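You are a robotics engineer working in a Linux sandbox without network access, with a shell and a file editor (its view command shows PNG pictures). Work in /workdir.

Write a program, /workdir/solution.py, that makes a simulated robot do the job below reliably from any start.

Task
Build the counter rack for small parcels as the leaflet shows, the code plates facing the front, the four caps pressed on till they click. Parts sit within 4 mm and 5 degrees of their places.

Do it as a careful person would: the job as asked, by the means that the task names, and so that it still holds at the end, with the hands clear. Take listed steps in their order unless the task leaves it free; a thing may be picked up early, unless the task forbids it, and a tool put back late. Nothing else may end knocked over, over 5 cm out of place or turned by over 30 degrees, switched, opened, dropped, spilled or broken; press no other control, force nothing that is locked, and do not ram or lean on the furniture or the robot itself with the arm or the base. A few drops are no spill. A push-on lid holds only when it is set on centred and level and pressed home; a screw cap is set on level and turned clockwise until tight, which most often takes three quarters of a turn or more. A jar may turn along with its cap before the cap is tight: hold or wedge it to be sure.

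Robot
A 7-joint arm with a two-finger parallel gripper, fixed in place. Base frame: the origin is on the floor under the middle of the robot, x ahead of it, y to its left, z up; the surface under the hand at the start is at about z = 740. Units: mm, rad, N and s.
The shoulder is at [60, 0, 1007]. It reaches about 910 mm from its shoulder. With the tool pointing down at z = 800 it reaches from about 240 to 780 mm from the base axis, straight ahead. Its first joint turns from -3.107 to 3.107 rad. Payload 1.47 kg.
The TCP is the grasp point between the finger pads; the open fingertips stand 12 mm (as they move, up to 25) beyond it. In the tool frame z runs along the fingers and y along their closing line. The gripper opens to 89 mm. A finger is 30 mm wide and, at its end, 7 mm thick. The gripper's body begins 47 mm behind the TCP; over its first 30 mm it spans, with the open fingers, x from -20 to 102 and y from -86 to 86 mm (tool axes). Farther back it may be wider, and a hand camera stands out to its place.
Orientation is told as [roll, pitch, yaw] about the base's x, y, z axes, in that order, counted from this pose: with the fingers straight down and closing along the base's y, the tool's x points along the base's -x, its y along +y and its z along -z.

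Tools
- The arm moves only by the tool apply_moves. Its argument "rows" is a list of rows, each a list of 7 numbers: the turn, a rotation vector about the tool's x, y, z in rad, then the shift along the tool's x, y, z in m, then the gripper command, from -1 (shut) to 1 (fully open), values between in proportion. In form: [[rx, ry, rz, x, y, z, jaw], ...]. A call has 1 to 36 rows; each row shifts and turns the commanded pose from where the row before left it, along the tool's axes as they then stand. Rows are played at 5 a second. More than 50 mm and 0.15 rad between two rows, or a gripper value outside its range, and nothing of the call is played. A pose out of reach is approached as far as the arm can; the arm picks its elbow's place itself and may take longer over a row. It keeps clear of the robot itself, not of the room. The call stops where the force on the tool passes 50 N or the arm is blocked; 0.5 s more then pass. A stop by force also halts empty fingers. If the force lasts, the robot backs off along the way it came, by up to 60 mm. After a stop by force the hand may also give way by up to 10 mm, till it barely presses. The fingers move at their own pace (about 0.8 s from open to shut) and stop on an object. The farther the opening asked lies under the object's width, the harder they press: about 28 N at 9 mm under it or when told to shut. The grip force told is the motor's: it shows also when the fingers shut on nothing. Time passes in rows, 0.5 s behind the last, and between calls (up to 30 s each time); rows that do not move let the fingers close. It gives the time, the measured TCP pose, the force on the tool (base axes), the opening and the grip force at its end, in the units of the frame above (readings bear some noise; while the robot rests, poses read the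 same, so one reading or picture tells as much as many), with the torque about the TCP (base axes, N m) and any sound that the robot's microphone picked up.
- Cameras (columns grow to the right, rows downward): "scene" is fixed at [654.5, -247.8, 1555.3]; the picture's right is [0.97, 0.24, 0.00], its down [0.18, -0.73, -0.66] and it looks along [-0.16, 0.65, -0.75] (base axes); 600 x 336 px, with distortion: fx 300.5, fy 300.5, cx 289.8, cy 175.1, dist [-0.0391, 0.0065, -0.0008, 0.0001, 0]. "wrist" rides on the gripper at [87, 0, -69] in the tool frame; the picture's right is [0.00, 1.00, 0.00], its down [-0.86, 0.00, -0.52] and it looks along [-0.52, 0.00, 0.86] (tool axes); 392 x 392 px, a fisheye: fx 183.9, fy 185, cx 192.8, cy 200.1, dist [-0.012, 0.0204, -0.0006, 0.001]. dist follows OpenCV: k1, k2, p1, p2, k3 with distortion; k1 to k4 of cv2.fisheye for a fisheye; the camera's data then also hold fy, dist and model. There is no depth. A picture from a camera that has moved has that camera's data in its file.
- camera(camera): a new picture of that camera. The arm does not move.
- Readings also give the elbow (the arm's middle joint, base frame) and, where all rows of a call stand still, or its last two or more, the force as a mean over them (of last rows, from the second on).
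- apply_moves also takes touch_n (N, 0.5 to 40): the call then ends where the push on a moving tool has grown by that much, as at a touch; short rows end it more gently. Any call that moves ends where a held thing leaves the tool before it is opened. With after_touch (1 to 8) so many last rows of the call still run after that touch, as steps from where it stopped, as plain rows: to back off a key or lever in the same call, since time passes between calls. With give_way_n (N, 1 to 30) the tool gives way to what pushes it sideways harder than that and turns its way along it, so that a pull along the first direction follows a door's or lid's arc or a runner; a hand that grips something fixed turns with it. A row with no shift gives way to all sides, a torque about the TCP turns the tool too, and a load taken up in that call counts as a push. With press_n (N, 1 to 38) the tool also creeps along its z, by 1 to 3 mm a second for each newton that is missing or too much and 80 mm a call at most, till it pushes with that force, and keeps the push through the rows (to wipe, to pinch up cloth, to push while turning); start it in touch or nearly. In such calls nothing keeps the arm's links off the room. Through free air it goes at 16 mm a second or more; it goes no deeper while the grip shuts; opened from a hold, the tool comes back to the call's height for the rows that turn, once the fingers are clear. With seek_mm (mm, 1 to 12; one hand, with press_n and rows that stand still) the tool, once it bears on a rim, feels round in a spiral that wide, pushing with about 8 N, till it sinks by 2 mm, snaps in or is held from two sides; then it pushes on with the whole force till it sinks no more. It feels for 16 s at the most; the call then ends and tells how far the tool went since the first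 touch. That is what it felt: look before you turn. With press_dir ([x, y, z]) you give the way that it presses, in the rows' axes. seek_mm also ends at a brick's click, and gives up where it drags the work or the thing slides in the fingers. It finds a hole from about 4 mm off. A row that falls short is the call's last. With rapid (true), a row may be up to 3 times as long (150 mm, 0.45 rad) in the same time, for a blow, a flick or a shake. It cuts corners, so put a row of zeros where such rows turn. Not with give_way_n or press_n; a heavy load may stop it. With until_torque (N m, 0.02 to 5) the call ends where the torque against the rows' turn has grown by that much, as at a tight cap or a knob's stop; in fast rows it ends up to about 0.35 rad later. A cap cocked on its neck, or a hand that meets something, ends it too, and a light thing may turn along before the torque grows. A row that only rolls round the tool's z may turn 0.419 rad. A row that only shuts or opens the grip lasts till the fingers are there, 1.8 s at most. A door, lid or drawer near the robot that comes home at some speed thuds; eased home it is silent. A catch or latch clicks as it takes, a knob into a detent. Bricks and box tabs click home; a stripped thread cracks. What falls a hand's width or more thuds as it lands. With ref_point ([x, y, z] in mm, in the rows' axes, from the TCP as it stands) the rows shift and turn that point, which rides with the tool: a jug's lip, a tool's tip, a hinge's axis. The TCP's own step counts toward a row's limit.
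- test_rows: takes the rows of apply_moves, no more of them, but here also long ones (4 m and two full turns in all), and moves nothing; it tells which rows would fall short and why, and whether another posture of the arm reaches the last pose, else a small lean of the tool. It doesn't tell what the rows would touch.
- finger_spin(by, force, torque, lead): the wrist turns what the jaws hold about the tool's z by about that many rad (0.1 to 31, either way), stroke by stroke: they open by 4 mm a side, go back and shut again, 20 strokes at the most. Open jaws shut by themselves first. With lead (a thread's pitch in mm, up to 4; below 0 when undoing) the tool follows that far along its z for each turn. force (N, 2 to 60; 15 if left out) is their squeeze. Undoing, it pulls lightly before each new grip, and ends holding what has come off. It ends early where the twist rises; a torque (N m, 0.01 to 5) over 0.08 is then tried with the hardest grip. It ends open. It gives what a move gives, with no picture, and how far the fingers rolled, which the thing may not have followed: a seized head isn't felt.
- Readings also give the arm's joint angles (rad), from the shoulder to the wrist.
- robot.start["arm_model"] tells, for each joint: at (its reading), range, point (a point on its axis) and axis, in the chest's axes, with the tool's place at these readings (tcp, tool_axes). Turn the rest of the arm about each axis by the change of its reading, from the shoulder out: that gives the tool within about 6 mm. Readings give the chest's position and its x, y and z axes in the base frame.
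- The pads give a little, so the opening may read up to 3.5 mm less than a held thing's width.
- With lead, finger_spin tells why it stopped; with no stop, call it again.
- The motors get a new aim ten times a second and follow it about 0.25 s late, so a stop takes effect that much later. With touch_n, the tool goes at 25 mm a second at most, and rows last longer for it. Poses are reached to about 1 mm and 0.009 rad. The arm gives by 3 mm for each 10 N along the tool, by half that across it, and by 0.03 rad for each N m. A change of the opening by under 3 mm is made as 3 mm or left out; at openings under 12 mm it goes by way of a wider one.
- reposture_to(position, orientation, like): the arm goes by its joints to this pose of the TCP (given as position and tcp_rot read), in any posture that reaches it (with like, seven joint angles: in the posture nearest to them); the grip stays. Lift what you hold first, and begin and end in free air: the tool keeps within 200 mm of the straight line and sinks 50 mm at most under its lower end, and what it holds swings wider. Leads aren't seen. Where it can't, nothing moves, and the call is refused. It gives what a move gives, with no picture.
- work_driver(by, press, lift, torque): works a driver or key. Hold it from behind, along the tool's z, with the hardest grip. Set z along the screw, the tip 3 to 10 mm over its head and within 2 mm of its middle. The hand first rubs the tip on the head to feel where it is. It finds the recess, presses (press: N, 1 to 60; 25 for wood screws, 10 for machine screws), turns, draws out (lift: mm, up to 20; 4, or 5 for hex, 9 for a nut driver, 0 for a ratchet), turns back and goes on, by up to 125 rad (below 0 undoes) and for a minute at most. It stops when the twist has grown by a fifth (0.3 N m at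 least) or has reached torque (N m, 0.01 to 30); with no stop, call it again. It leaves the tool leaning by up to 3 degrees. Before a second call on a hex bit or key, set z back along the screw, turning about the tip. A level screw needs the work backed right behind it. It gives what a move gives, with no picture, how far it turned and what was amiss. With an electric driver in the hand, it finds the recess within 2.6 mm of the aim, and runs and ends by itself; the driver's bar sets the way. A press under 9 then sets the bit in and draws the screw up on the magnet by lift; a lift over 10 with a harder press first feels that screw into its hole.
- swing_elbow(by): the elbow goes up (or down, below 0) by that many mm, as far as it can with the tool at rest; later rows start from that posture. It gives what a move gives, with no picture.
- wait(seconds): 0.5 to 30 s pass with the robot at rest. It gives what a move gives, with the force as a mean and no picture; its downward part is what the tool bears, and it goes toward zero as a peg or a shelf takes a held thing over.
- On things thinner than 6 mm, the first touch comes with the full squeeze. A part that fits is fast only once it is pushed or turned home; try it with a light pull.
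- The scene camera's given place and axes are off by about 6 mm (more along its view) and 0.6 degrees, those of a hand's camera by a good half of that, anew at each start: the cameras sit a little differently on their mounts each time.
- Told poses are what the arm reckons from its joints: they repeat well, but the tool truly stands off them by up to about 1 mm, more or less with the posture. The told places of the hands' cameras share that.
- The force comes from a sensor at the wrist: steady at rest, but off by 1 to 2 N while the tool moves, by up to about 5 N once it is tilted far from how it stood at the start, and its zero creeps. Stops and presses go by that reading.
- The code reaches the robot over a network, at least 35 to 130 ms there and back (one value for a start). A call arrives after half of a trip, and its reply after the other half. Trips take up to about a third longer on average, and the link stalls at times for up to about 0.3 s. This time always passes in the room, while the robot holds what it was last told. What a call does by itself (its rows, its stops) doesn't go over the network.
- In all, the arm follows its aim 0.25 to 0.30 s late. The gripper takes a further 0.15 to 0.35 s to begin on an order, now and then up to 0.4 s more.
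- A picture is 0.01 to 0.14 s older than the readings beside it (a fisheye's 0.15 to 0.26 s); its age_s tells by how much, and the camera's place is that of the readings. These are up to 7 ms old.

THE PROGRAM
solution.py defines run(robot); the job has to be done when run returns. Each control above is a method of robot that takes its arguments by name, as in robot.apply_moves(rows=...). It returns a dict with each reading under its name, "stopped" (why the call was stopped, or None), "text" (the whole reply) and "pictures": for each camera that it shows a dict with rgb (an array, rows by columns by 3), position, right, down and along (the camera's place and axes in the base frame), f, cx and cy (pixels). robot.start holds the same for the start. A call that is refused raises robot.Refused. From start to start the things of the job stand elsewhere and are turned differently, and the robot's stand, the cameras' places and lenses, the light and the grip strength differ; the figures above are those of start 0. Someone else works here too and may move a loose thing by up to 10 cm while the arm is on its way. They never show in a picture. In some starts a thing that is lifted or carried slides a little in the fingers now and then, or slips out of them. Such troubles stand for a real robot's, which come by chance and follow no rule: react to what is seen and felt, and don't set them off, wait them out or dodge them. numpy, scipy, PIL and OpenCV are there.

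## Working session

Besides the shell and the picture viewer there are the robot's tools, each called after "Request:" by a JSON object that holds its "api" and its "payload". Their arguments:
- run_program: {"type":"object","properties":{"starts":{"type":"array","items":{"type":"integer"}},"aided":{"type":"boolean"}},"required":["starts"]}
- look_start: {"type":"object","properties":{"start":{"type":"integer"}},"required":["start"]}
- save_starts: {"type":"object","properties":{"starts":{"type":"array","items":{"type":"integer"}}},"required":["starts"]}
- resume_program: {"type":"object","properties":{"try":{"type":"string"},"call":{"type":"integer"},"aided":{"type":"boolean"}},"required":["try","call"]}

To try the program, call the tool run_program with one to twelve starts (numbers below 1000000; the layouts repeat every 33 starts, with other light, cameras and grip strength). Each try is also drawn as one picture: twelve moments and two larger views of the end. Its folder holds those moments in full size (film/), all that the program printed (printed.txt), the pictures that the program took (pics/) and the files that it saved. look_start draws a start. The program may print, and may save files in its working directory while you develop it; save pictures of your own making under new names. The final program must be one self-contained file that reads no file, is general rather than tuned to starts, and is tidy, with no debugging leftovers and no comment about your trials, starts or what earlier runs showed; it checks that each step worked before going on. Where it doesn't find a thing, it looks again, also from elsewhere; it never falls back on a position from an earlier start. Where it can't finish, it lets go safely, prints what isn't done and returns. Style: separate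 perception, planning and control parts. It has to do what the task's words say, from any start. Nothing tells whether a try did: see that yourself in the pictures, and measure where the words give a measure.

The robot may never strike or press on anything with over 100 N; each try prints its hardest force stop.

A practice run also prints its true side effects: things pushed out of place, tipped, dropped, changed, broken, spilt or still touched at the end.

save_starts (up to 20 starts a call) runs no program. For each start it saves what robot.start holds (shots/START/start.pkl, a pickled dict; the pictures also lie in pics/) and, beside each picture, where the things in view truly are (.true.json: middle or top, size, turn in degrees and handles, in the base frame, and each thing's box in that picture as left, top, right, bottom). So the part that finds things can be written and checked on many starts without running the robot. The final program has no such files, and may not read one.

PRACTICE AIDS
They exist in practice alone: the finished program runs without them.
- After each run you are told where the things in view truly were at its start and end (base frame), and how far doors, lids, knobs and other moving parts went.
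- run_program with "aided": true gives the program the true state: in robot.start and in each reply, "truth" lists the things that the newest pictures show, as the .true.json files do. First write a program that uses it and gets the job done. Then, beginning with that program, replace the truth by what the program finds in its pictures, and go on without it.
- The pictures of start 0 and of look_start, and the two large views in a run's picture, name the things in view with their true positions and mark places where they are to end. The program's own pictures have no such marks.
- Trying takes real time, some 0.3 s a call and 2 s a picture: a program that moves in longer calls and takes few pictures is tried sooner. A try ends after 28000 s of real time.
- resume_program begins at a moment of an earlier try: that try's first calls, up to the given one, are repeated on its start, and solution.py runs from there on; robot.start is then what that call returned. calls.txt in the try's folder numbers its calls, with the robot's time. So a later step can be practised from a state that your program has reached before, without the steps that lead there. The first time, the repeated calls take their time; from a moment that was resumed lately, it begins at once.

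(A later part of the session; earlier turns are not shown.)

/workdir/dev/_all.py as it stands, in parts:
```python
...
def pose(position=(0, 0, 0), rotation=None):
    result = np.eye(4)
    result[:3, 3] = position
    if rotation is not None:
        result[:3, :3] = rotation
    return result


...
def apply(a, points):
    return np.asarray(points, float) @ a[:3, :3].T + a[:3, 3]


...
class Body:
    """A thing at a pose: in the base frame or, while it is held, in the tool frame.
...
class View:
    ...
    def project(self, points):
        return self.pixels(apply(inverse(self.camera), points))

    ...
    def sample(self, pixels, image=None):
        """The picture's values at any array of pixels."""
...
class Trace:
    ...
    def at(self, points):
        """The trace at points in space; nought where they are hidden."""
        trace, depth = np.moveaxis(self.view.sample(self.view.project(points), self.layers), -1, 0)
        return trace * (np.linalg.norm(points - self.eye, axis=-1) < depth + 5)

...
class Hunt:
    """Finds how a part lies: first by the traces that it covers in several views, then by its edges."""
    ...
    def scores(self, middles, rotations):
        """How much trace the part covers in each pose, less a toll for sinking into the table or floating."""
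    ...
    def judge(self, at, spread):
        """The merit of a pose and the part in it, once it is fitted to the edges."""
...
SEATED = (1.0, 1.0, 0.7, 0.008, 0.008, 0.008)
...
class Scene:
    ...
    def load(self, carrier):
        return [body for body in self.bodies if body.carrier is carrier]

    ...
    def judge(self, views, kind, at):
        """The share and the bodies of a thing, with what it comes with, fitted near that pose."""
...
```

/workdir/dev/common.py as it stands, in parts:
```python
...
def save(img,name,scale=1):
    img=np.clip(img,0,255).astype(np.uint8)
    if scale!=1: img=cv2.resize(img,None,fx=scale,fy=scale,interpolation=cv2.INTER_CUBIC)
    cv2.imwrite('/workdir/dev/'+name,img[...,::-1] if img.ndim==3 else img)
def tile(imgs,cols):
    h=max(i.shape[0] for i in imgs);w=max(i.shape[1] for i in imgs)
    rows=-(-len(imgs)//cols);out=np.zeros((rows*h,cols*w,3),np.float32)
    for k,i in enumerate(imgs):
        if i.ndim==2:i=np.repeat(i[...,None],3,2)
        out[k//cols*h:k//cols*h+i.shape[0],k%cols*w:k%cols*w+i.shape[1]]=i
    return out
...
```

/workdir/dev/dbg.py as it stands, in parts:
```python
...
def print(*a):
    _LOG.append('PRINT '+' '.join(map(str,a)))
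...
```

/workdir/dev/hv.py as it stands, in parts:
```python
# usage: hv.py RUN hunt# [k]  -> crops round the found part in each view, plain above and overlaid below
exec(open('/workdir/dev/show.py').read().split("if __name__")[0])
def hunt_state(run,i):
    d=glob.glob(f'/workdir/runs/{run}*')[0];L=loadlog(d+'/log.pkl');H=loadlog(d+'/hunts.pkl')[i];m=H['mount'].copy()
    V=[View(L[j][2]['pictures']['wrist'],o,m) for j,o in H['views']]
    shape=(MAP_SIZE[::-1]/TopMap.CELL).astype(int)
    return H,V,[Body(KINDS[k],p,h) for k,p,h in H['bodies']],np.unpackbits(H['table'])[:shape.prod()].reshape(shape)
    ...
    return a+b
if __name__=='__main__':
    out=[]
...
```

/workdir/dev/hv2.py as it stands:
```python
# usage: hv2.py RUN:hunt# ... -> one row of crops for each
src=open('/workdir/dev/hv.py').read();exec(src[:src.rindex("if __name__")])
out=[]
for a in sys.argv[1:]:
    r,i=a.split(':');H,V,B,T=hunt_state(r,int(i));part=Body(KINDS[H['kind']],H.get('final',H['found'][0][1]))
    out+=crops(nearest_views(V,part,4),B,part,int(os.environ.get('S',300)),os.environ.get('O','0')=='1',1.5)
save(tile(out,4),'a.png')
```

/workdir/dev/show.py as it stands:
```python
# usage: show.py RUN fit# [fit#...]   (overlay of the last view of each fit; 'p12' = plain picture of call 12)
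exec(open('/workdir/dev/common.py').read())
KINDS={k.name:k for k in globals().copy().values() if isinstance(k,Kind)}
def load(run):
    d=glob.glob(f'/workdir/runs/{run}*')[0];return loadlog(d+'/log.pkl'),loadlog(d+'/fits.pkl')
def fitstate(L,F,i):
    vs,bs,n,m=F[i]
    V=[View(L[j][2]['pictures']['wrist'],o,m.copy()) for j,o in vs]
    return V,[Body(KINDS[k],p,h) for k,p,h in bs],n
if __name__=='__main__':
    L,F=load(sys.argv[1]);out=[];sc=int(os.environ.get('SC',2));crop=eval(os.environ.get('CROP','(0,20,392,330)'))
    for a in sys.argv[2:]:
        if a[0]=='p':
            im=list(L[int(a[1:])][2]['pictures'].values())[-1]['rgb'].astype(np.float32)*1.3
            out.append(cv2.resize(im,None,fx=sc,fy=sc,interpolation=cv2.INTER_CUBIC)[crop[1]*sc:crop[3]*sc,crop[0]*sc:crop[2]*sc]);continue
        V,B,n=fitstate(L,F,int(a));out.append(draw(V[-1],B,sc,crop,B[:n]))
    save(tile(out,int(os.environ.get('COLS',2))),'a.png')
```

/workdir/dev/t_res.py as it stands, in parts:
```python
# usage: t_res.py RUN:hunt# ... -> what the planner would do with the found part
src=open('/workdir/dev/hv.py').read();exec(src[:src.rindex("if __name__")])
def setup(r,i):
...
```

```bash
cd /workdir && cat > dev/ev.sh <<'E'
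#!/bin/bash
# events of a run, repeated lines folded
grep -E "TROUBLE|EXAMINED|FORCED|POSTURE|GRASP.*(table|tray|stand)|SEATED|hunt#.* r (220|2000)" /workdir/runs/$1/log.txt | sed -E 's/ +/ /g; s/\[ /[/g; s/\. / /g; s/\.\]/]/g; s/(SEATED [a-z ]+).*/\1/; s/(hunt#[^;]*);.*/\1/; s/POSTURE.*/POSTURE/; s/^\[([0-9]+) [0-9]+\]/\1/' | awk -v a=${2:-0} -v b=${3:-99999} '$1>=a&&$1<=b' | grep -vE "${X:-zzzz}" | cut -c1-${W:-150}
E
chmod +x dev/ev.sh; echo == 24; dev/ev.sh 031_start24 0 135; echo == 23;  X="hunt#.*r 2000|not found" dev/ev.sh 031_start23 120 1000 | awk 'NR<14 || /rear|SEAT|GRASP/' | head -32
```

```text
== 24
41 SEATED green code plate 
58 SEATED divider 
67 FORCED DROP divider [491.2 379.8 833.9]
69 TROUBLE the divider slipped out of the fingers
80 hunt#0 divider r 220 1.24 [484 387 768] up[0.6 -0.7 -0.4]
88 EXAMINED 1.36 [484 387 766] up[-0.6 0.7 0.4]
90 GRASP divider at [9.2 -42 26.7] out [0.9 -0 0.4] w 43.80835870133532 tilt 0 slant 0 depth 18.7 open 50 -> table[714 -51 741] up[0.9 0 0.4]
97 TROUBLE the divider did not come between the fingers
108 hunt#2 divider r 220 1.28 [489 385 765] up[0.6 -0.7 -0.3]
116 EXAMINED 1.44 [489 385 765] up[-0.6 0.7 0.3]
116 TROUBLE the divider cannot be gripped where it is
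129 TROUBLE the divider cannot be gripped where it is
== 23
122 SEATED divider 
139 SEATED post 
148 FORCED DROP post [508.6 417.9 972.1]
150 TROUBLE the post slipped out of the fingers
161 hunt#2 post r 220 0.33 [779 362 830] up[0.7 0.5 0.5]
169 EXAMINED 0.33 [749 344 794] up[-0.4 0.9 -0.1]
178 EXAMINED 0.29 [796 286 805] up[0.8 -0.6 -0 ]
187 EXAMINED 0.24 [748 370 813] up[-0.2 1 0.2]
196 EXAMINED 0.34 [739 375 812] up[0.2 -1 0 ]
213 EXAMINED 0.45 [604 489 987] up[-0.7 -0.4 0.6]
222 EXAMINED 0.30 [805 320 818] up[0.7 0.7 0.3]
235 hunt#10 post r 220 0.35 [684 314 857] up[0.4 0.2 -0.9]
244 EXAMINED 0.35 [788 280 794] up[0.7 -0.6 -0.2]
890 SEATED post 
907 SEATED post 
924 SEATED post 
933 FORCED DROP rear beam [522.5 246.7 1004.6]
935 TROUBLE the rear beam slipped out of the fingers
946 hunt#79 rear beam r 220 1.16 [507 249 770] up[-0 0 1]
957 TROUBLE the rear beam cannot be gripped where it is
968 TROUBLE the rear beam cannot be gripped where it is
979 TROUBLE the rear beam cannot be gripped where it is
990 TROUBLE the rear beam cannot be gripped where it is
```

```bash
cd /workdir && X="hunt#|POSTURE" dev/ev.sh 031_start21 0 1150 | awk '{k=$0; sub(/^[0-9]+ /,"",k); if(k!=p)print; p=k}' | head -80
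```

```text
38 SEATED green code plate 
48 TROUBLE the divider slipped out of the fingers
67 EXAMINED 1.21 [561 277 773] up[0 -0.2 1 ]
85 SEATED divider 
94 FORCED DROP divider [437.9 410.8 864.3]
96 TROUBLE the divider slipped out of the fingers
115 EXAMINED 1.40 [427 420 766] up[-0.7 0.7 0.3]
115 TROUBLE the divider cannot be gripped where it is
139 GRASP divider at [8.8 -42 26.2] out [0.9 -0 0.3] w 44.20527305592744 tilt -20 slant 20 depth 17.5 open 66 -> table[-9 584 741] up[0.9 -0 0.3]
143 TROUBLE the divider did not come between the fingers
163 EXAMINED 1.41 [427 420 766] up[-0.7 0.7 0.3]
163 TROUBLE the divider cannot be gripped where it is
188 GRASP divider at [8.7 0 26.1] out [0.9 -0 0.3] w 44.29235905634418 tilt 20 slant 20 depth 17.2 open 50 -> table[685 35 741] up[0.9 -0 0.3]
195 TROUBLE the divider did not come between the fingers
214 EXAMINED 1.45 [430 421 766] up[-0.7 0.7 0.3]
214 TROUBLE the divider cannot be gripped where it is
239 GRASP divider at [8.1 42 25.6] out [1 -0 0.3] w 44.674773113348635 tilt -10 slant 10 depth 15.9 open 51 -> table[-9 585 742] up[1 0 0.3]
246 TROUBLE the divider did not come between the fingers
265 EXAMINED 1.39 [431 426 766] up[-0.7 0.7 0.4]
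268 GRASP divider at [-9 28 26.5] out [-0.9 0 0.4] w 44.018831308685336 tilt 20 slant 20 depth 18.1 open 53 -> table[685 35 741] up[-0.9 0 0.4]
275 TROUBLE the divider did not come between the fingers
294 EXAMINED 1.14 [428 432 779] up[-0 -0 1]
311 SEATED divider 
320 FORCED DROP divider [547.7 314.1 895.1]
322 TROUBLE the divider slipped out of the fingers
341 EXAMINED 1.29 [599 264 759] up[-0.9 0.3 0 ]
344 GRASP divider at [1.6 0 23 ] out [1 -0 -0] w 46 tilt -40 slant 40 depth 1.9 open 68 -> tray[602 266 795] up[0 1 -0]
394 SEATED divider 
405 FORCED DROP post [306.2 454 972.3]
407 TROUBLE the post slipped out of the fingers
426 TROUBLE a post was not found
454 EXAMINED 0.24 [538 619 833] up[0.5 0.5 0.7]
454 TROUBLE a post was not found
485 EXAMINED 0.23 [505 602 801] up[-0.6 0.8 -0.2]
485 TROUBLE a post was not found
533 EXAMINED 0.20 [518 596 806] up[-0.5 0.8 0.3]
533 TROUBLE a post was not found
554 EXAMINED 0.25 [506 605 805] up[-0.6 0.8 -0 ]
571 EXAMINED 0.23 [505 606 802] up[-0.6 0.8 -0 ]
580 EXAMINED 0.27 [576 588 835] up[0.5 0.6 0.6]
580 TROUBLE a post was not found
608 EXAMINED 0.23 [496 606 799] up[-0.5 0.8 -0.3]
608 TROUBLE a post was not found
627 EXAMINED 0.21 [503 603 793] up[-0.6 0.8 -0.3]
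644 EXAMINED 0.17 [568 562 810] up[0.9 -0.2 0.3]
652 EXAMINED 0.25 [490 612 799] up[-0.6 0.8 -0.3]
652 TROUBLE a post was not found
674 EXAMINED 0.22 [500 597 787] up[-0.7 0.7 -0.3]
691 EXAMINED 0.19 [502 603 802] up[-0.6 0.8 -0.2]
691 TROUBLE a post was not found
720 EXAMINED 0.21 [561 562 808] up[0.9 -0.4 -0 ]
720 TROUBLE a post was not found
739 EXAMINED 0.62 [302 450 844] up[0 -0 1]
765 SEATED post 
791 FORCED DROP post [309.4 607.4 965.5]
793 TROUBLE the post slipped out of the fingers
812 EXAMINED 0.82 [309 608 833] up[-0 0 1]
830 SEATED post 
865 SEATED rear beam 
875 TROUBLE the front beam slipped out of the fingers
894 EXAMINED 0.95 [220 237 755] up[-0.7 -0.7 0.1]
896 GRASP front beam at [0 -5.9 13 ] out [-0 -1 -0] w 26.0 tilt 0 slant 6 depth 13 open 48 -> table[243 390 753] up[0 -1 0]
911 TROUBLE there is no free way for the arm
924 GRASP front beam at [-125.2 -11.9 23 ] out [-0 -1 -0] w 23.8 tilt 50 slant 50 depth 5.2 open 46 -> table[252 331 740] up[0 0 1]
929 TROUBLE there is no free way for the arm
961 TROUBLE the front beam slipped out of the fingers
980 EXAMINED 1.28 [259 334 753] up[0 -0 1]
997 SEATED front beam 
1006 FORCED DROP shelf panel [185.4 542.1 1000 ]
1008 TROUBLE the shelf panel slipped out of the fingers
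1027 EXAMINED 1.27 [103 526 764] up[-0 -0 1]
1044 SEATED shelf panel 
1061 SEATED purple code plate 
1070 FORCED DROP divider [501.6 373.8 1022.5]
1072 TROUBLE the divider slipped out of the fingers
1091 EXAMINED 1.23 [537 346 758] up[0.2 1 0.1]
1091 TROUBLE the divider cannot be gripped where it is
```

```bash
cd /workdir && f(){ awk -v a=$2 -v b=$3 '{s=$0; gsub(/[][]/," ",s); split(s,t," "); if(t[1]+0>=a&&t[1]+0<=b)print}' runs/$1/log.txt | grep -E "follow|TROUBLE" | sed -E "s/ +/ /g; s/\{'step': ([0-9]+), 'touch_n': ([0-9]+)\}/T\2/" | cut -c1-150; }; f 031_start24 91 97; f 031_start21 140 143;  f 031_start21 189 195; f 031_start21 240 246; f 031_start21 269 275; grep -E "hunt#.*r (75|109|1[0-9][0-9]) " runs/031_start2{1,3}/log.txt | grep -E "^[^ ]*\[ ?(1091|95[0-9]|739|115) " | cut -c14-80; grep -n "hunt#3 " runs/031_start24/log.txt | cut -c1-60;  grep -E "hunt#(79|80|81) " runs/031_start23/log.txt | cut -c1-100;  sed -n '/^\[88[0-9]/,+3p' runs/031_start23/log.txt | head -0; grep -E "EXAMINED (0\.[5-9]|1\.)" runs/031_start23/log.txt | cut -c1-90
```

```text
[ 92 219] follow T5 stop: None left (0.4 -0.2 -1.7 | -0.1 -0.1 -0.0) F [ 0.5 -0.1 2.4] w 50.0 
[ 93 220] follow T3 stop: row 3:he force on the tool left (0.1 -0.1 -6.7 | -0.2 -0.2 -0.0) F [-0.1 -0.3 1.4] w 50.0 
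[ 97 228] TROUBLE the divider did not come between the fingers
[141 340] follow T5 stop: row 7:he force on the tool left (-0.1 0.6 -5.3 | -0.2 0.1 0.0) F [ 0.8 -0.5 0.1] w 65.7 
[143 343] TROUBLE the divider did not come between the fingers
[190 469] follow T5 stop: None left (-0.2 0.7 -0.5 | -0.1 -0.2 0.2) F [-0.2 0.1 0.6] w 49.6 
[191 471] follow T3 stop: row 7:he force on the tool left (0.5 0.3 -1.6 | -0.0 0.1 -0.2) F [-0.2 -0.5 0.8] w 49.6 
[195 478] TROUBLE the divider did not come between the fingers
[241 599] follow T5 stop: None left (-0.4 0.2 -0.2 | -0.1 -0.1 0.2) F [-0.4 0.3 -0.8] w 50.8 
[242 600] follow T3 stop: row 6:he force on the tool left (0.9 -0.1 -2.6 | -0.1 -0.1 0.1) F [ 0.3 0.1 -0.1] w 50.8 
[246 608] TROUBLE the divider did not come between the fingers
[270 678] follow T5 stop: None left (0.3 0.4 -0.3 | -0.2 0.0 0.0) F [ 0.1 -0.3 0.2] w 52.8 
[271 680] follow T3 stop: row 7:he force on the tool left (0.0 0.0 -1.8 | -0.1 0.0 0.0) F [ 0.3 -0.5 0.8] w 52.8 
[273 684] follow {'rest': 5} stop: row 5:he held thing left th left F [-3.7 2.5 3.9] w 13.6 
[275 688] TROUBLE the divider did not come between the fingers
t21/log.txt:[115   261]   hunt#3 divider r 75 1.41 [427. 420. 766.]
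t21/log.txt:[739  2037]   hunt#48 post r 109 0.62 [302. 450. 844.] 
t21/log.txt:[1091  2838]   hunt#59 divider r 75 1.26 [537. 346. 758
t23/log.txt:[955  2805]   hunt#80 rear beam r 158 1.23 [506. 249. 7
60:[116   274]   hunt#3 divider r 75 1.45 [489. 385. 765.] u
[946  2769]   hunt#79 rear beam r 220 1.16 [507. 249. 770.] up[-0.  0.  1.]; 1.16 [507. 249. 770.] u
[955  2805]   hunt#80 rear beam r 158 1.23 [506. 249. 769.] up[-0.  0.  1.]; 1.23 [506. 249. 769.] u
[ 88   194]   EXAMINED 0.94 [555. 285. 779.] up[-0.  0.  1.]
[871  2618]   EXAMINED 0.63 [512. 416. 828.] up[-0.  0.  1.]
[955  2805]   EXAMINED 1.23 [506. 249. 769.] up[-0.  0.  1.]
```

```bash
cd /workdir && grep -E "^\[87[01] .*hunt#" runs/031_start23/log.txt | cut -c1-60; python - <<'E'
import pickle
for r,c in (('031_start24',94),('031_start21',192),('031_start21',243),('031_start21',272)):
    L=pickle.load(open(f'/workdir/runs/{r}/log.pkl','rb'))
    print(r,[(i,L[i][2]['position'][2],L[i][2]['grip_width'],L[i][2]['finger_force']) for i in range(c-2,c+3)])
E
S=270 python dev/hv2.py 031_start24:3 031_start21:3 031_start21:48 031_start21:59 031_start23:80
```

```text
[871  2618]   hunt#78 post r 109 0.40 [516. 416. 828.] up[ 0
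031_start24 [(92, 782.8, 50.0, 0.7), (93, 782.7, 50.0, 0.1), (94, 783.7, 50.0, 0.1), (95, 789.3, 28.4, 23.3), (96, 789.1, 49.7, 0.0)]
031_start21 [(190, 785.9, 49.6, 0.0), (191, 782.5, 49.6, 0.0), (192, 783.6, 49.6, 0.0), (193, 792.1, 28.0, 28.1), (194, 791.8, 50.0, 0.1)]
031_start21 [(241, 785.2, 50.8, 0.0), (242, 782.3, 50.8, 0.1), (243, 783.7, 50.8, 0.1), (244, 799.2, 16.0, 28.1), (245, 807.0, 51.2, 0.0)]
031_start21 [(270, 786.0, 52.8, 0.0), (271, 782.0, 52.8, 0.0), (272, 783.2, 52.8, 0.1), (273, 789.4, 13.6, 27.9), (274, 789.4, 53.6, 0.0)]
```

View /workdir/dev/a.png

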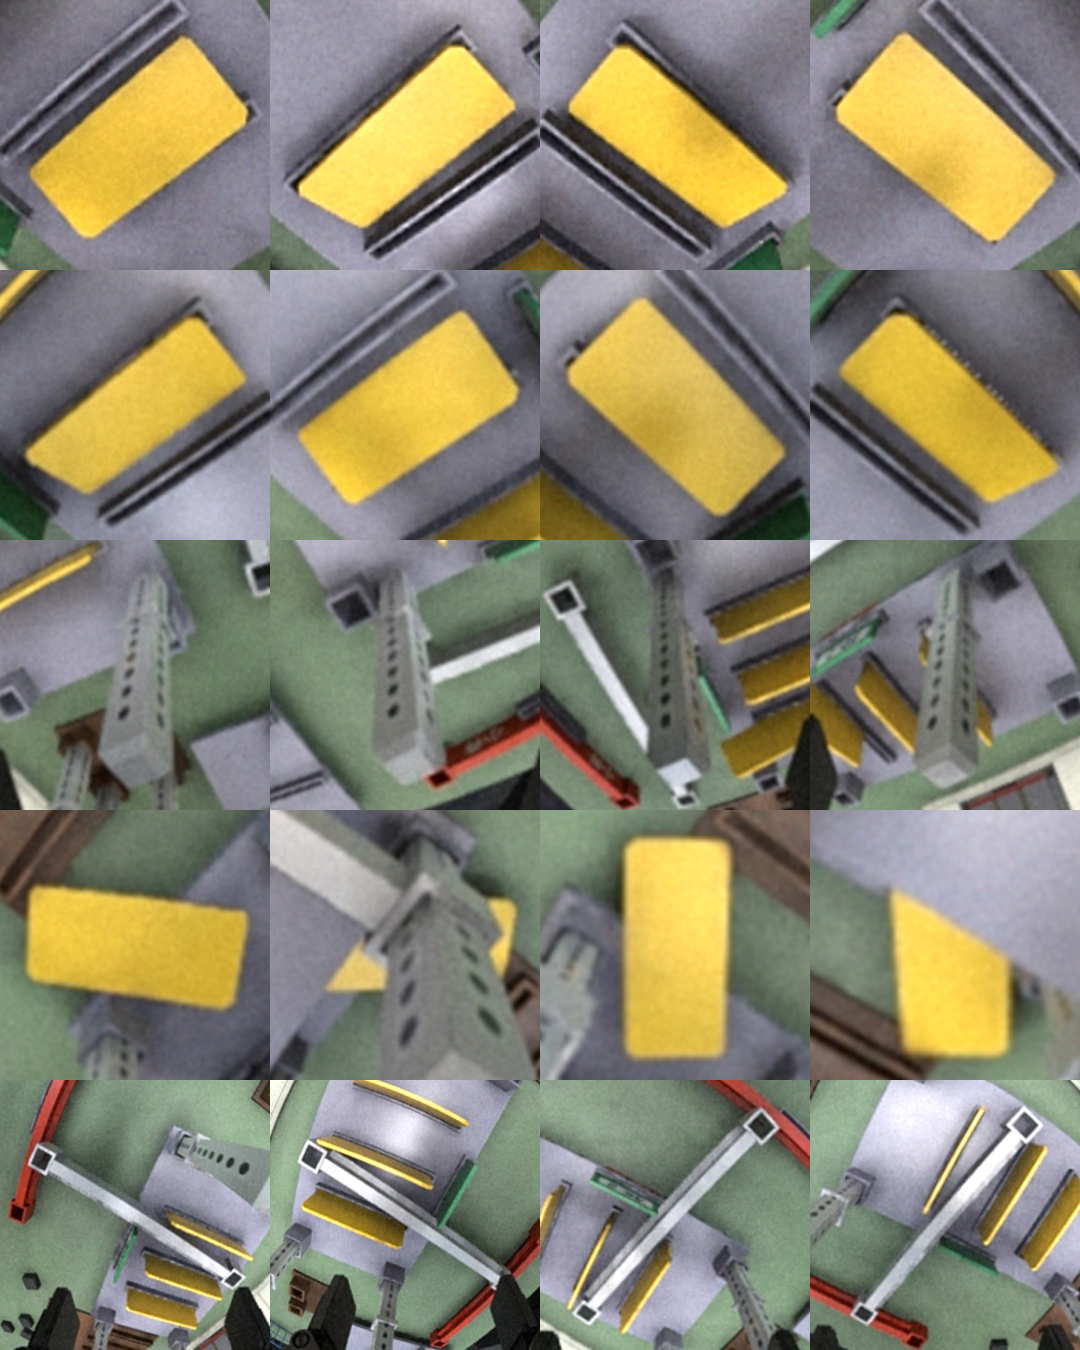

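```bash
cd /workdir && grep -n "def tone" -A8 src/35_fit.py && grep -E "hunt#[0-9]+ post r 220" runs/031_start21/log.txt | head -3 | cut -c1-50 && cat > dev/t_tr.py <<'E'
src=open('/workdir/dev/hv.py').read();exec(src[:src.rindex("if __name__")])
CASES=[('031_start23',2,78),('031_start21',14,48),('029_start17',2,3)]
def case(r,i,j):
    H,V,B,T=hunt_state(r,i);H2=hunt_state(r,j)[0];return H,V,B,T,Body(KINDS[H['kind']],H2['final'])
if __name__=='__main__':
  out=[]
  for c in CASES[:2]:
    H,V,B,T,part=case(*c);h=Hunt(V,part.kind,B,T);print(H['kind'],'true score',h.scores(part.middle,part.pose[:3,:3]),h.judge(part.pose,0.8)[0],'last',H['around'],part.middle)
    a,b=[],[]
    for v,t in list(zip(V,h.traces))[1:5]:
        px=v.project(apply(part.pose,part.shape.corners.reshape(-1,3)));c=(px.min(0)+px.max(0))/2;x,y=(int(np.clip(k-60,0,272)) for k in c)
        a.append(cv2.resize(v.image[y:y+120,x:x+120]*1.3,(270,270)));tr=t.layers[y:y+120,x:x+120,0]
        b.append(cv2.resize(np.dstack([tr.clip(0),(-tr).clip(0)*.5,(-tr).clip(0)*.5])*255,(270,270)))
        core=v.sample(v.project(apply(part.pose,[(0,0,z) for z in range(20,170,15)])),v.image);print(np.median(core,0).round(),t.at(apply(part.pose,part.shape.core)).mean().round(2))
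    out+=a+b
  save(tile(out,4),'a.png')
E
python dev/t_tr.py
```

```text
103:def tone(colours):
104-    return np.log(np.asarray(colours, np.float32) + 12)
105-
106-
107-def colour_miss(view, scene, body):
108-    """How far the picture's colours over a body are from the body's own, whatever the brightness."""
109-    points = apply(body.pose, body.shape.skin)
110-    _, expected, owner = view.render([body, *scene, view.hand], points)
111-    ratio = (tone(view.sample(view.project(points))) - tone(expected))[owner == 0]
[418   994]   hunt#14 post r 220 0.28 [491. 534. 8
[437  1055]   hunt#16 post r 220 0.28 [492. 559. 8
[468  1156]   hunt#19 post r 220 0.29 [494. 553. 8
post true score -0.032216235831151144 0.6209071991316418 last [509.63 417.69 908.04] [512.23 416.06 827.62]
[87. 93. 91.] -0.07
[107. 110. 109.] 0.01
[142. 147. 141.] 0.0
[2. 2. 2.] 0.0
post true score -0.022370578349480228 0.5183434956937419 last [305.22 453.67 908.87] [301.98 450.16 843.78]
[174. 175. 178.] -0.02
[102. 108. 112.] -0.06
[145. 149. 147.] 0.0
[1. 1. 1.] 0.0
```

View /workdir/dev/a.png

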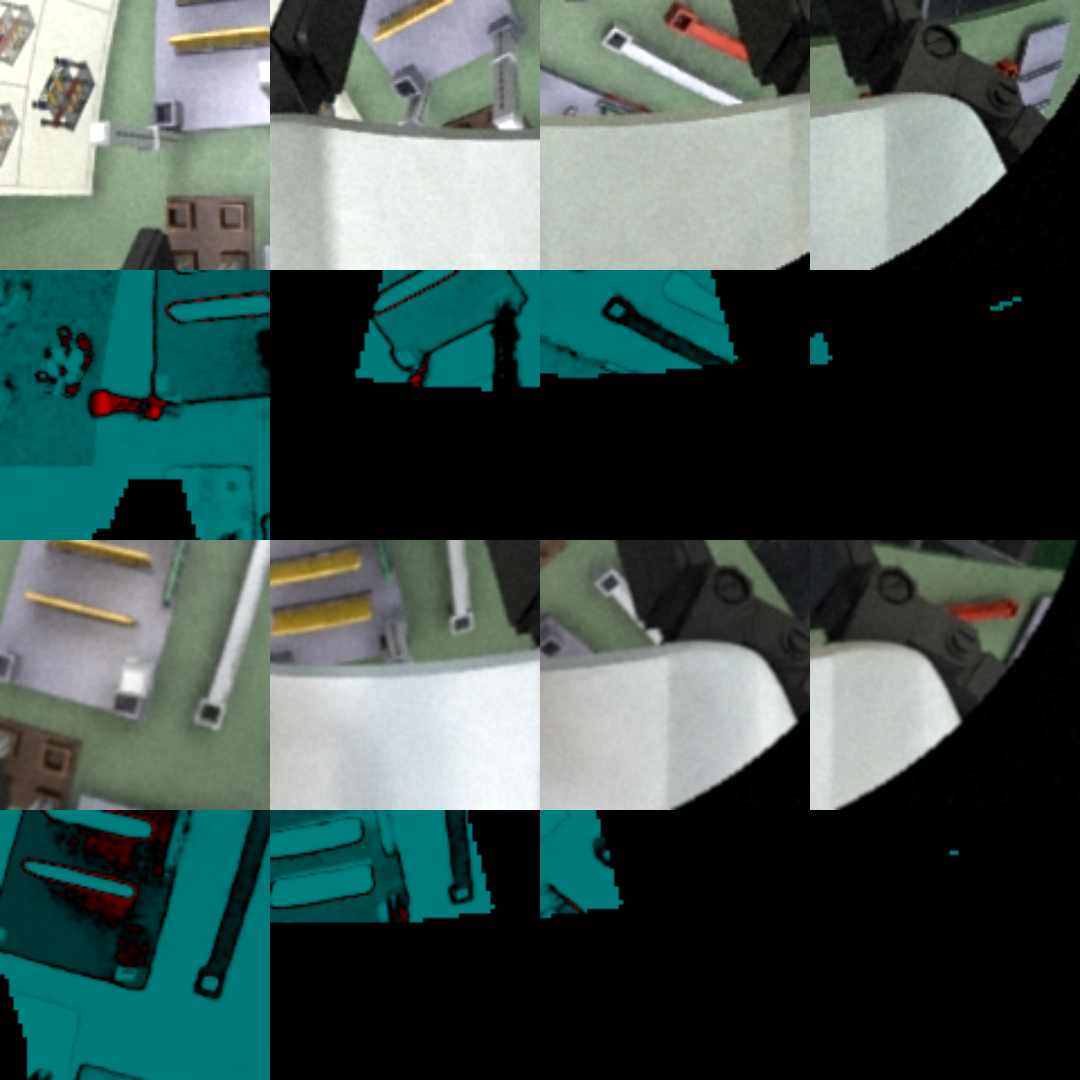

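```bash
cd /workdir && sed -n 1,101p src/35_fit.py | grep -vE '^\s*$|^#' && grep -n "class Outline" -A75 src/30_camera.py | grep -vE '^[0-9]+-\s*$' | cut -d- -f2- && python - <<'E'
import pickle,glob,numpy as np
for d in sorted(glob.glob('/workdir/runs/0[23]*')):
    try:H=pickle.load(open(d+'/hunts.pkl','rb'))
    except Exception:continue
    for i,h in enumerate(H):
        if 'last' in h and h['found'][0][0]>0.5 and d[14:17]!='031':print(d[14:],i,h['kind'][:6],'fell from',h['last'][:3,3].round(),'by',(h['final']-h['last'])[:3,3].round(),'up',h['final'][2,:3].round(1))
E
```

```text
class Freedom:
    """How far some bodies, as one, may be from where they are thought to be: six spreads about a pivot in the first."""
    def __init__(self, bodies, spread, pivot=np.eye(4)):
        self.bodies, self.spread = bodies, np.array(spread, float)
        self.frame, self.twist = bodies[0].pose @ pivot, np.zeros(6)
        self.pivots = {body: inverse(body.pose) @ self.frame for body in bodies}
    def chain(self, body):
        """The matrix that turns a twist at the pivot into a twist of that body."""
        rotation, position = self.pivots[body][:3, :3], self.pivots[body][:3, 3]
        return np.block([[rotation, np.cross(position, rotation.T).T], [0 * rotation, rotation]])
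    def move(self, step):
        self.twist = self.twist + step
        for body, pivot in self.pivots.items():
            body.pose = nudged(self.frame, self.twist) @ inverse(pivot)
    def outlines(self, view, scene):
        scene = self.bodies + [body for body in scene if body not in self.pivots]
        return [outline for outline in (Outline(view, body, scene) for body in self.bodies) if len(outline)]
def sweep(views, scene, freedom):
    """Tries a grid of poses over the body's freest axes and keeps the one that meets most edges."""
    window, tables, slopes, weights = 16, [], [], []
    for view in views:
        for outline in freedom.outlines(view, scene):
            outline.match(1.5)
            slopes.append(outline.linearise()[1] @ freedom.chain(outline.body))
            tables.append((outline.responses(window)[1] / 0.12).clip(0, 1))
            weights.append(outline.weight)
    if not tables:
        return
    table, slope, weight = (np.concatenate(a).astype(np.float32) for a in (tables, slopes, weights))
    motion = np.sqrt(weight @ slope ** 2 / weight.sum()) * 2.5 * freedom.spread
    finest = max(9, int(np.cbrt(1e7 / len(table)) / 2))
    counts = np.where(motion >= np.sort(motion)[-3], np.minimum(np.floor(motion / 0.6), finest), 0).astype(int)
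    shares = np.stack(np.meshgrid(*(np.arange(-n, n + 1) / max(n, 1) for n in counts)), -1).reshape(-1, 6)
    twists = (shares * 2.5 * freedom.spread).astype(np.float32)
    blur = max(0.8, 0.9 * (motion / np.maximum(counts, 1))[counts > 0].max(initial=0))
    table = cv2.GaussianBlur(table * weight[:, None], (0, 0), blur, sigmaY=0.01)
    table[:, [0, -1]] = 0
    columns = np.rint(2 * twists @ slope.T + table.shape[1] // 2).astype(np.int32).clip(0, table.shape[1] - 1)
    scores = table[np.arange(len(table)), columns].sum(1)
    freedom.move(twists[(scores - 0.2 * (shares ** 2).sum(1)).argmax()])
def fit(views, scene, freedoms, mount_spread=1e-6, windows=(3.0, 2.0, 1.5)):
    """Moves the bodies, and the camera within its slack, until their edges lie on the pictures' edges.
    Returns, for each freedom, the share of its edges that the pictures confirm.
    """
    first_view = 6 * len(freedoms)
    spread = np.concatenate([f.spread for f in freedoms] + [ARM_SLACK] * len(views) + [np.zeros(6) + mount_spread])
    mount, start = views[0].mount, views[0].mount.copy()
    for window in windows:
        outlines = [(i, k, outline) for i, freedom in enumerate(freedoms) for k, view in enumerate(views)
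                    for outline in freedom.outlines(view, scene)]
        for _ in range(3):
            state = np.concatenate([f.twist for f in freedoms] + [v.slack for v in views] + [mount - start])
            normal, pull = np.eye(len(spread)), -state / spread
            for i, k, outline in outlines:
                outline.match(window)
                miss, by_body, by_camera = outline.linearise()
                slope = np.c_[by_body @ freedoms[i].chain(outline.body), by_camera * (not outline.body.held), by_camera]
                index = np.r_[6 * i:6 * i + 6, first_view + 6 * k:first_view + 6 * k + 6, -6:0]
                slope *= spread[index]
                weight = outline.weight * outline.strength / (1 + (miss / (0.35 * window)) ** 2) ** 2 / PIXEL_NOISE ** 2
                normal[np.ix_(index, index)] += slope.T @ (slope * weight[:, None])
                pull[index] -= slope.T @ (miss * weight)
            steps = (np.linalg.solve(normal, pull) * spread).reshape(-1, 6)
            for freedom, step in zip(freedoms, steps):
                freedom.move(step)
            for view, step in zip(views, steps[len(freedoms):]):
                view.slack += step
            mount += steps[-1]
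    evidence = np.zeros((len(freedoms), 2))
    for i, _, outline in outlines:
        evidence[i] += outline.agreement()
    for view in views:
        view.slack = np.zeros(6)
    return evidence[:, 0] / (evidence[:, 1] + 2)
def refine(views, scene, bodies, spread, pivot=np.eye(4)):
    """Fits some bodies, as one, from some way off; returns the share of their edges that the pictures confirm."""
    freedom = Freedom(bodies, spread, pivot)
    sweep(views, scene, freedom)
    return fit(views, scene, [freedom])[0]
def calibrate(views, scene, body):
    """Finds how the camera sits on its mount from views of one body on the table."""
    others = [other for other in scene if other is not body]
    for view in views:
        seen = Body(body.kind, body.pose)
        if refine([view], others, [seen], (6, 6, 4, 0.007, 0.007, 0.015)) > 0.4:
            view.slack = twist_between(view.told, body.pose @ inverse(seen.pose) @ view.camera) - view.mount
    fit(views, scene, [Freedom([body], (10, 10, 0.1, 1e-4, 1e-4, 0.03))], MOUNT_SPREAD, (3.0, 2.0, 1.5, 1.5))
91:class Outline:
    """The pieces of a body's edges that a view should show, with the change of colour over each.
    Bright steel mirrors its surroundings, so that the change over its edges is not known and left at zero.
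    """
    def __init__(self, view, body, scene):
        self.view, self.body = view, body
        at, eye = view.place(body), view.camera[:3, 3]
        points, spans = body.shape.edge_points, body.shape.edge_spans
        world, along = apply(at, points), spans @ at[:3, :3].T
        length = np.linalg.norm(view.project(world + along / 2) - view.project(world - along / 2), axis=1)
        keep = view.shows(view.project(world)) & (length > 0.8)
        points, spans, world, along, length = (a[keep] for a in (points, spans, world, along, length))
        across = unit(np.cross(along, world - eye))
        distance = np.linalg.norm(world - eye, axis=1)
        bodies = [body] + [b for b in scene if b is not body] + [view.hand]
        sides = [world + across * (distance * angle)[:, None] for angle in (-3e-4, 3e-4, -5e-3, 5e-3)]
        depth, colour, owner = (a.reshape(4, len(points), *a.shape[1:])
                                for a in view.render(bodies, np.concatenate(sides)))
        keep = ((owner[:2] == 0) & (np.abs(depth[:2] - distance) < 1.0)).any(0)
        keep &= (owner != len(bodies) - 1).all(0)
        shadow = np.where(depth[:2] > distance + 3, 0.8, 1.0)[..., None]
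        near, far = colour[:2] * shadow, colour[2:] * shadow
        change = (near[1] - near[0] + far[1] - far[0]) / (near.sum(0) + far.sum(0) + 40) * 2
        mirror = (body.shape.colours == STEEL).all() & ~body.shape.in_hole(points, 0.1)
        change[mirror] = 0
        contrast = np.where(mirror, 0.4, np.linalg.norm(change, axis=1))
        keep &= contrast > 0.2
        self.points, self.spans = points[keep], spans[keep]
        self.across = across[keep] @ at[:3, :3]
        self.change = change[keep]
        self.weight = np.minimum(contrast[keep], 0.7) / 0.7 * np.minimum(length[keep], 6) / 6
    def __len__(self):
        return len(self.points)
    def locate(self):
        """Pixels of the pieces, with their spans and normals in the picture."""
        to_camera = inverse(self.view.camera) @ self.view.place(self.body)
        middle, ahead, aside = (self.view.pixels(apply(to_camera, self.points + step))
                                for step in (0, self.spans * 0.01, self.across * 0.1))
        span = (ahead - middle) * 100
        normal = unit(span[:, ::-1] * [1, -1])
        return middle, span, normal * np.sign(((aside - middle) * normal).sum(1))[:, None]
    def responses(self, window):
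        """How well the picture matches each piece at offsets across it (in half pixels).
        Brightness places an edge sharply; where the two sides differ in hue, the hue tells if it is the right one.
        """
        middle, span, normal = self.locate()
        steps = np.arange(-int(2 * window) - 4, int(2 * window) + 5) / 2
        pixels = (middle[:, None, None] + normal[:, None, None] * steps[:, None, None]
                  + span[:, None, None] * np.array([-0.3, -0.1, 0.1, 0.3])[:, None])
        profile = self.view.sample(pixels).mean(2)
        light = profile @ LUMA
        slope = 1.7 * (light[:, 4:-2] - light[:, 2:-4]) / (light.mean(1, keepdims=True) + 12)
        hue = self.change - self.change.mean(1, keepdims=True)
        tint = np.linalg.norm(hue, axis=1, keepdims=True) + 1e-6
        jump = 2 * (profile[:, 6:] - profile[:, :-6]) / (profile[:, 6:] + profile[:, :-6] + 20)
        jump = (jump * hue[:, None]).sum(-1) / tint
        by_hue = (jump / (0.4 * tint)).clip(0, 1) * (np.abs(slope) + jump / 4)
        by_light = np.where(self.change.any(1)[:, None], slope * np.sign(self.change @ LUMA)[:, None], np.abs(slope))
        response = by_light + (by_hue - by_light) * ((tint - 0.2) / 0.15).clip(0, 1)
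        return steps[3:-3], response * self.view.shows(pixels[:, 3:-3, 0], 0), middle, normal
    def match(self, window):
        """Finds the picture's edge next to each piece."""
        steps, response, middle, self.normal = self.responses(window)
        before, here, after = response[:, :-2], response[:, 1:-1], response[:, 2:]
        peaks = np.where((here >= before) & (here > after), here.clip(0, None), 0)
        best = (np.sqrt(peaks) * np.exp(-0.7 * (steps[1:-1] / window) ** 2)).argmax(1)
        rows = np.arange(len(self))
        a, b, c = before[rows, best], here[rows, best], after[rows, best]
        self.offset = steps[1:-1][best] + (0.25 * (c - a) / np.maximum(2 * b - a - c, 1e-6)).clip(-0.3, 0.3)
028_start15 1 cap fell from [609. -89. 755.] by [-0. -0.  0.] up [-0.  0. -1.]
029_start11 7 divide fell from [487. 439. 855.] by [ 52. -45. -82.] up [-0.9 -0.  -0.3]
029_start11 42 shelf  fell from [489. 433. 739.] by [-368.   37.   15.] up [-0.  -0.2  1. ]
029_start17 1 green  fell from [376. 288. 856.] by [  80.  -67. -110.] up [ 0.1 -1.   0. ]
029_start17 3 post fell from [361. 509. 817.] by [  1.  -1. -61.] up [0. 0. 1.]
029_start17 14 post fell from [361. 509. 817.] by [  1.  -1. -61.] up [-0. -0.  1.]
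029_start17 25 post fell from [361. 509. 817.] by [  1.  -1. -61.] up [-0. -0.  1.]
029_start17 38 post fell from [361. 509. 817.] by [  1.  -1. -61.] up [ 0. -0.  1.]
029_start17 52 post fell from [361. 509. 817.] by [  1.  -1. -61.] up [ 0. -0.  1.]
029_start17 58 post fell from [361. 509. 817.] by [  1.  -1. -61.] up [-0. -0.  1.]
029_start18 1 divide fell from [562. 222. 793.] by [-15.  12. -23.] up [-1. -0. -0.]
029_start5 1 divide fell from [558. 366. 856.] by [  67.  -73. -107.] up [-1.   0.   0.2]
030_start11 1 post fell from [594. 400. 821.] by [-47. -14. -46.] up [-1.  -0.1 -0.2]
030_start11 3 rear b fell from [396. 297. 959.] by [  -7.  -10. -209.] up [ 0.  -0.8  0.6]
030_start11 5 rear b fell from [389. 288. 750.] by [1. 2. 3.] up [ 0. -1.  0.]
030_start11 7 cap fell from [441. 307. 905.] by [ 141. -116. -149.] up [ 1. -0.  0.]
030_start5 1 front  fell from [421. 352. 960.] by [ -40.  -42. -195.] up [-0. -0. -1.]
```

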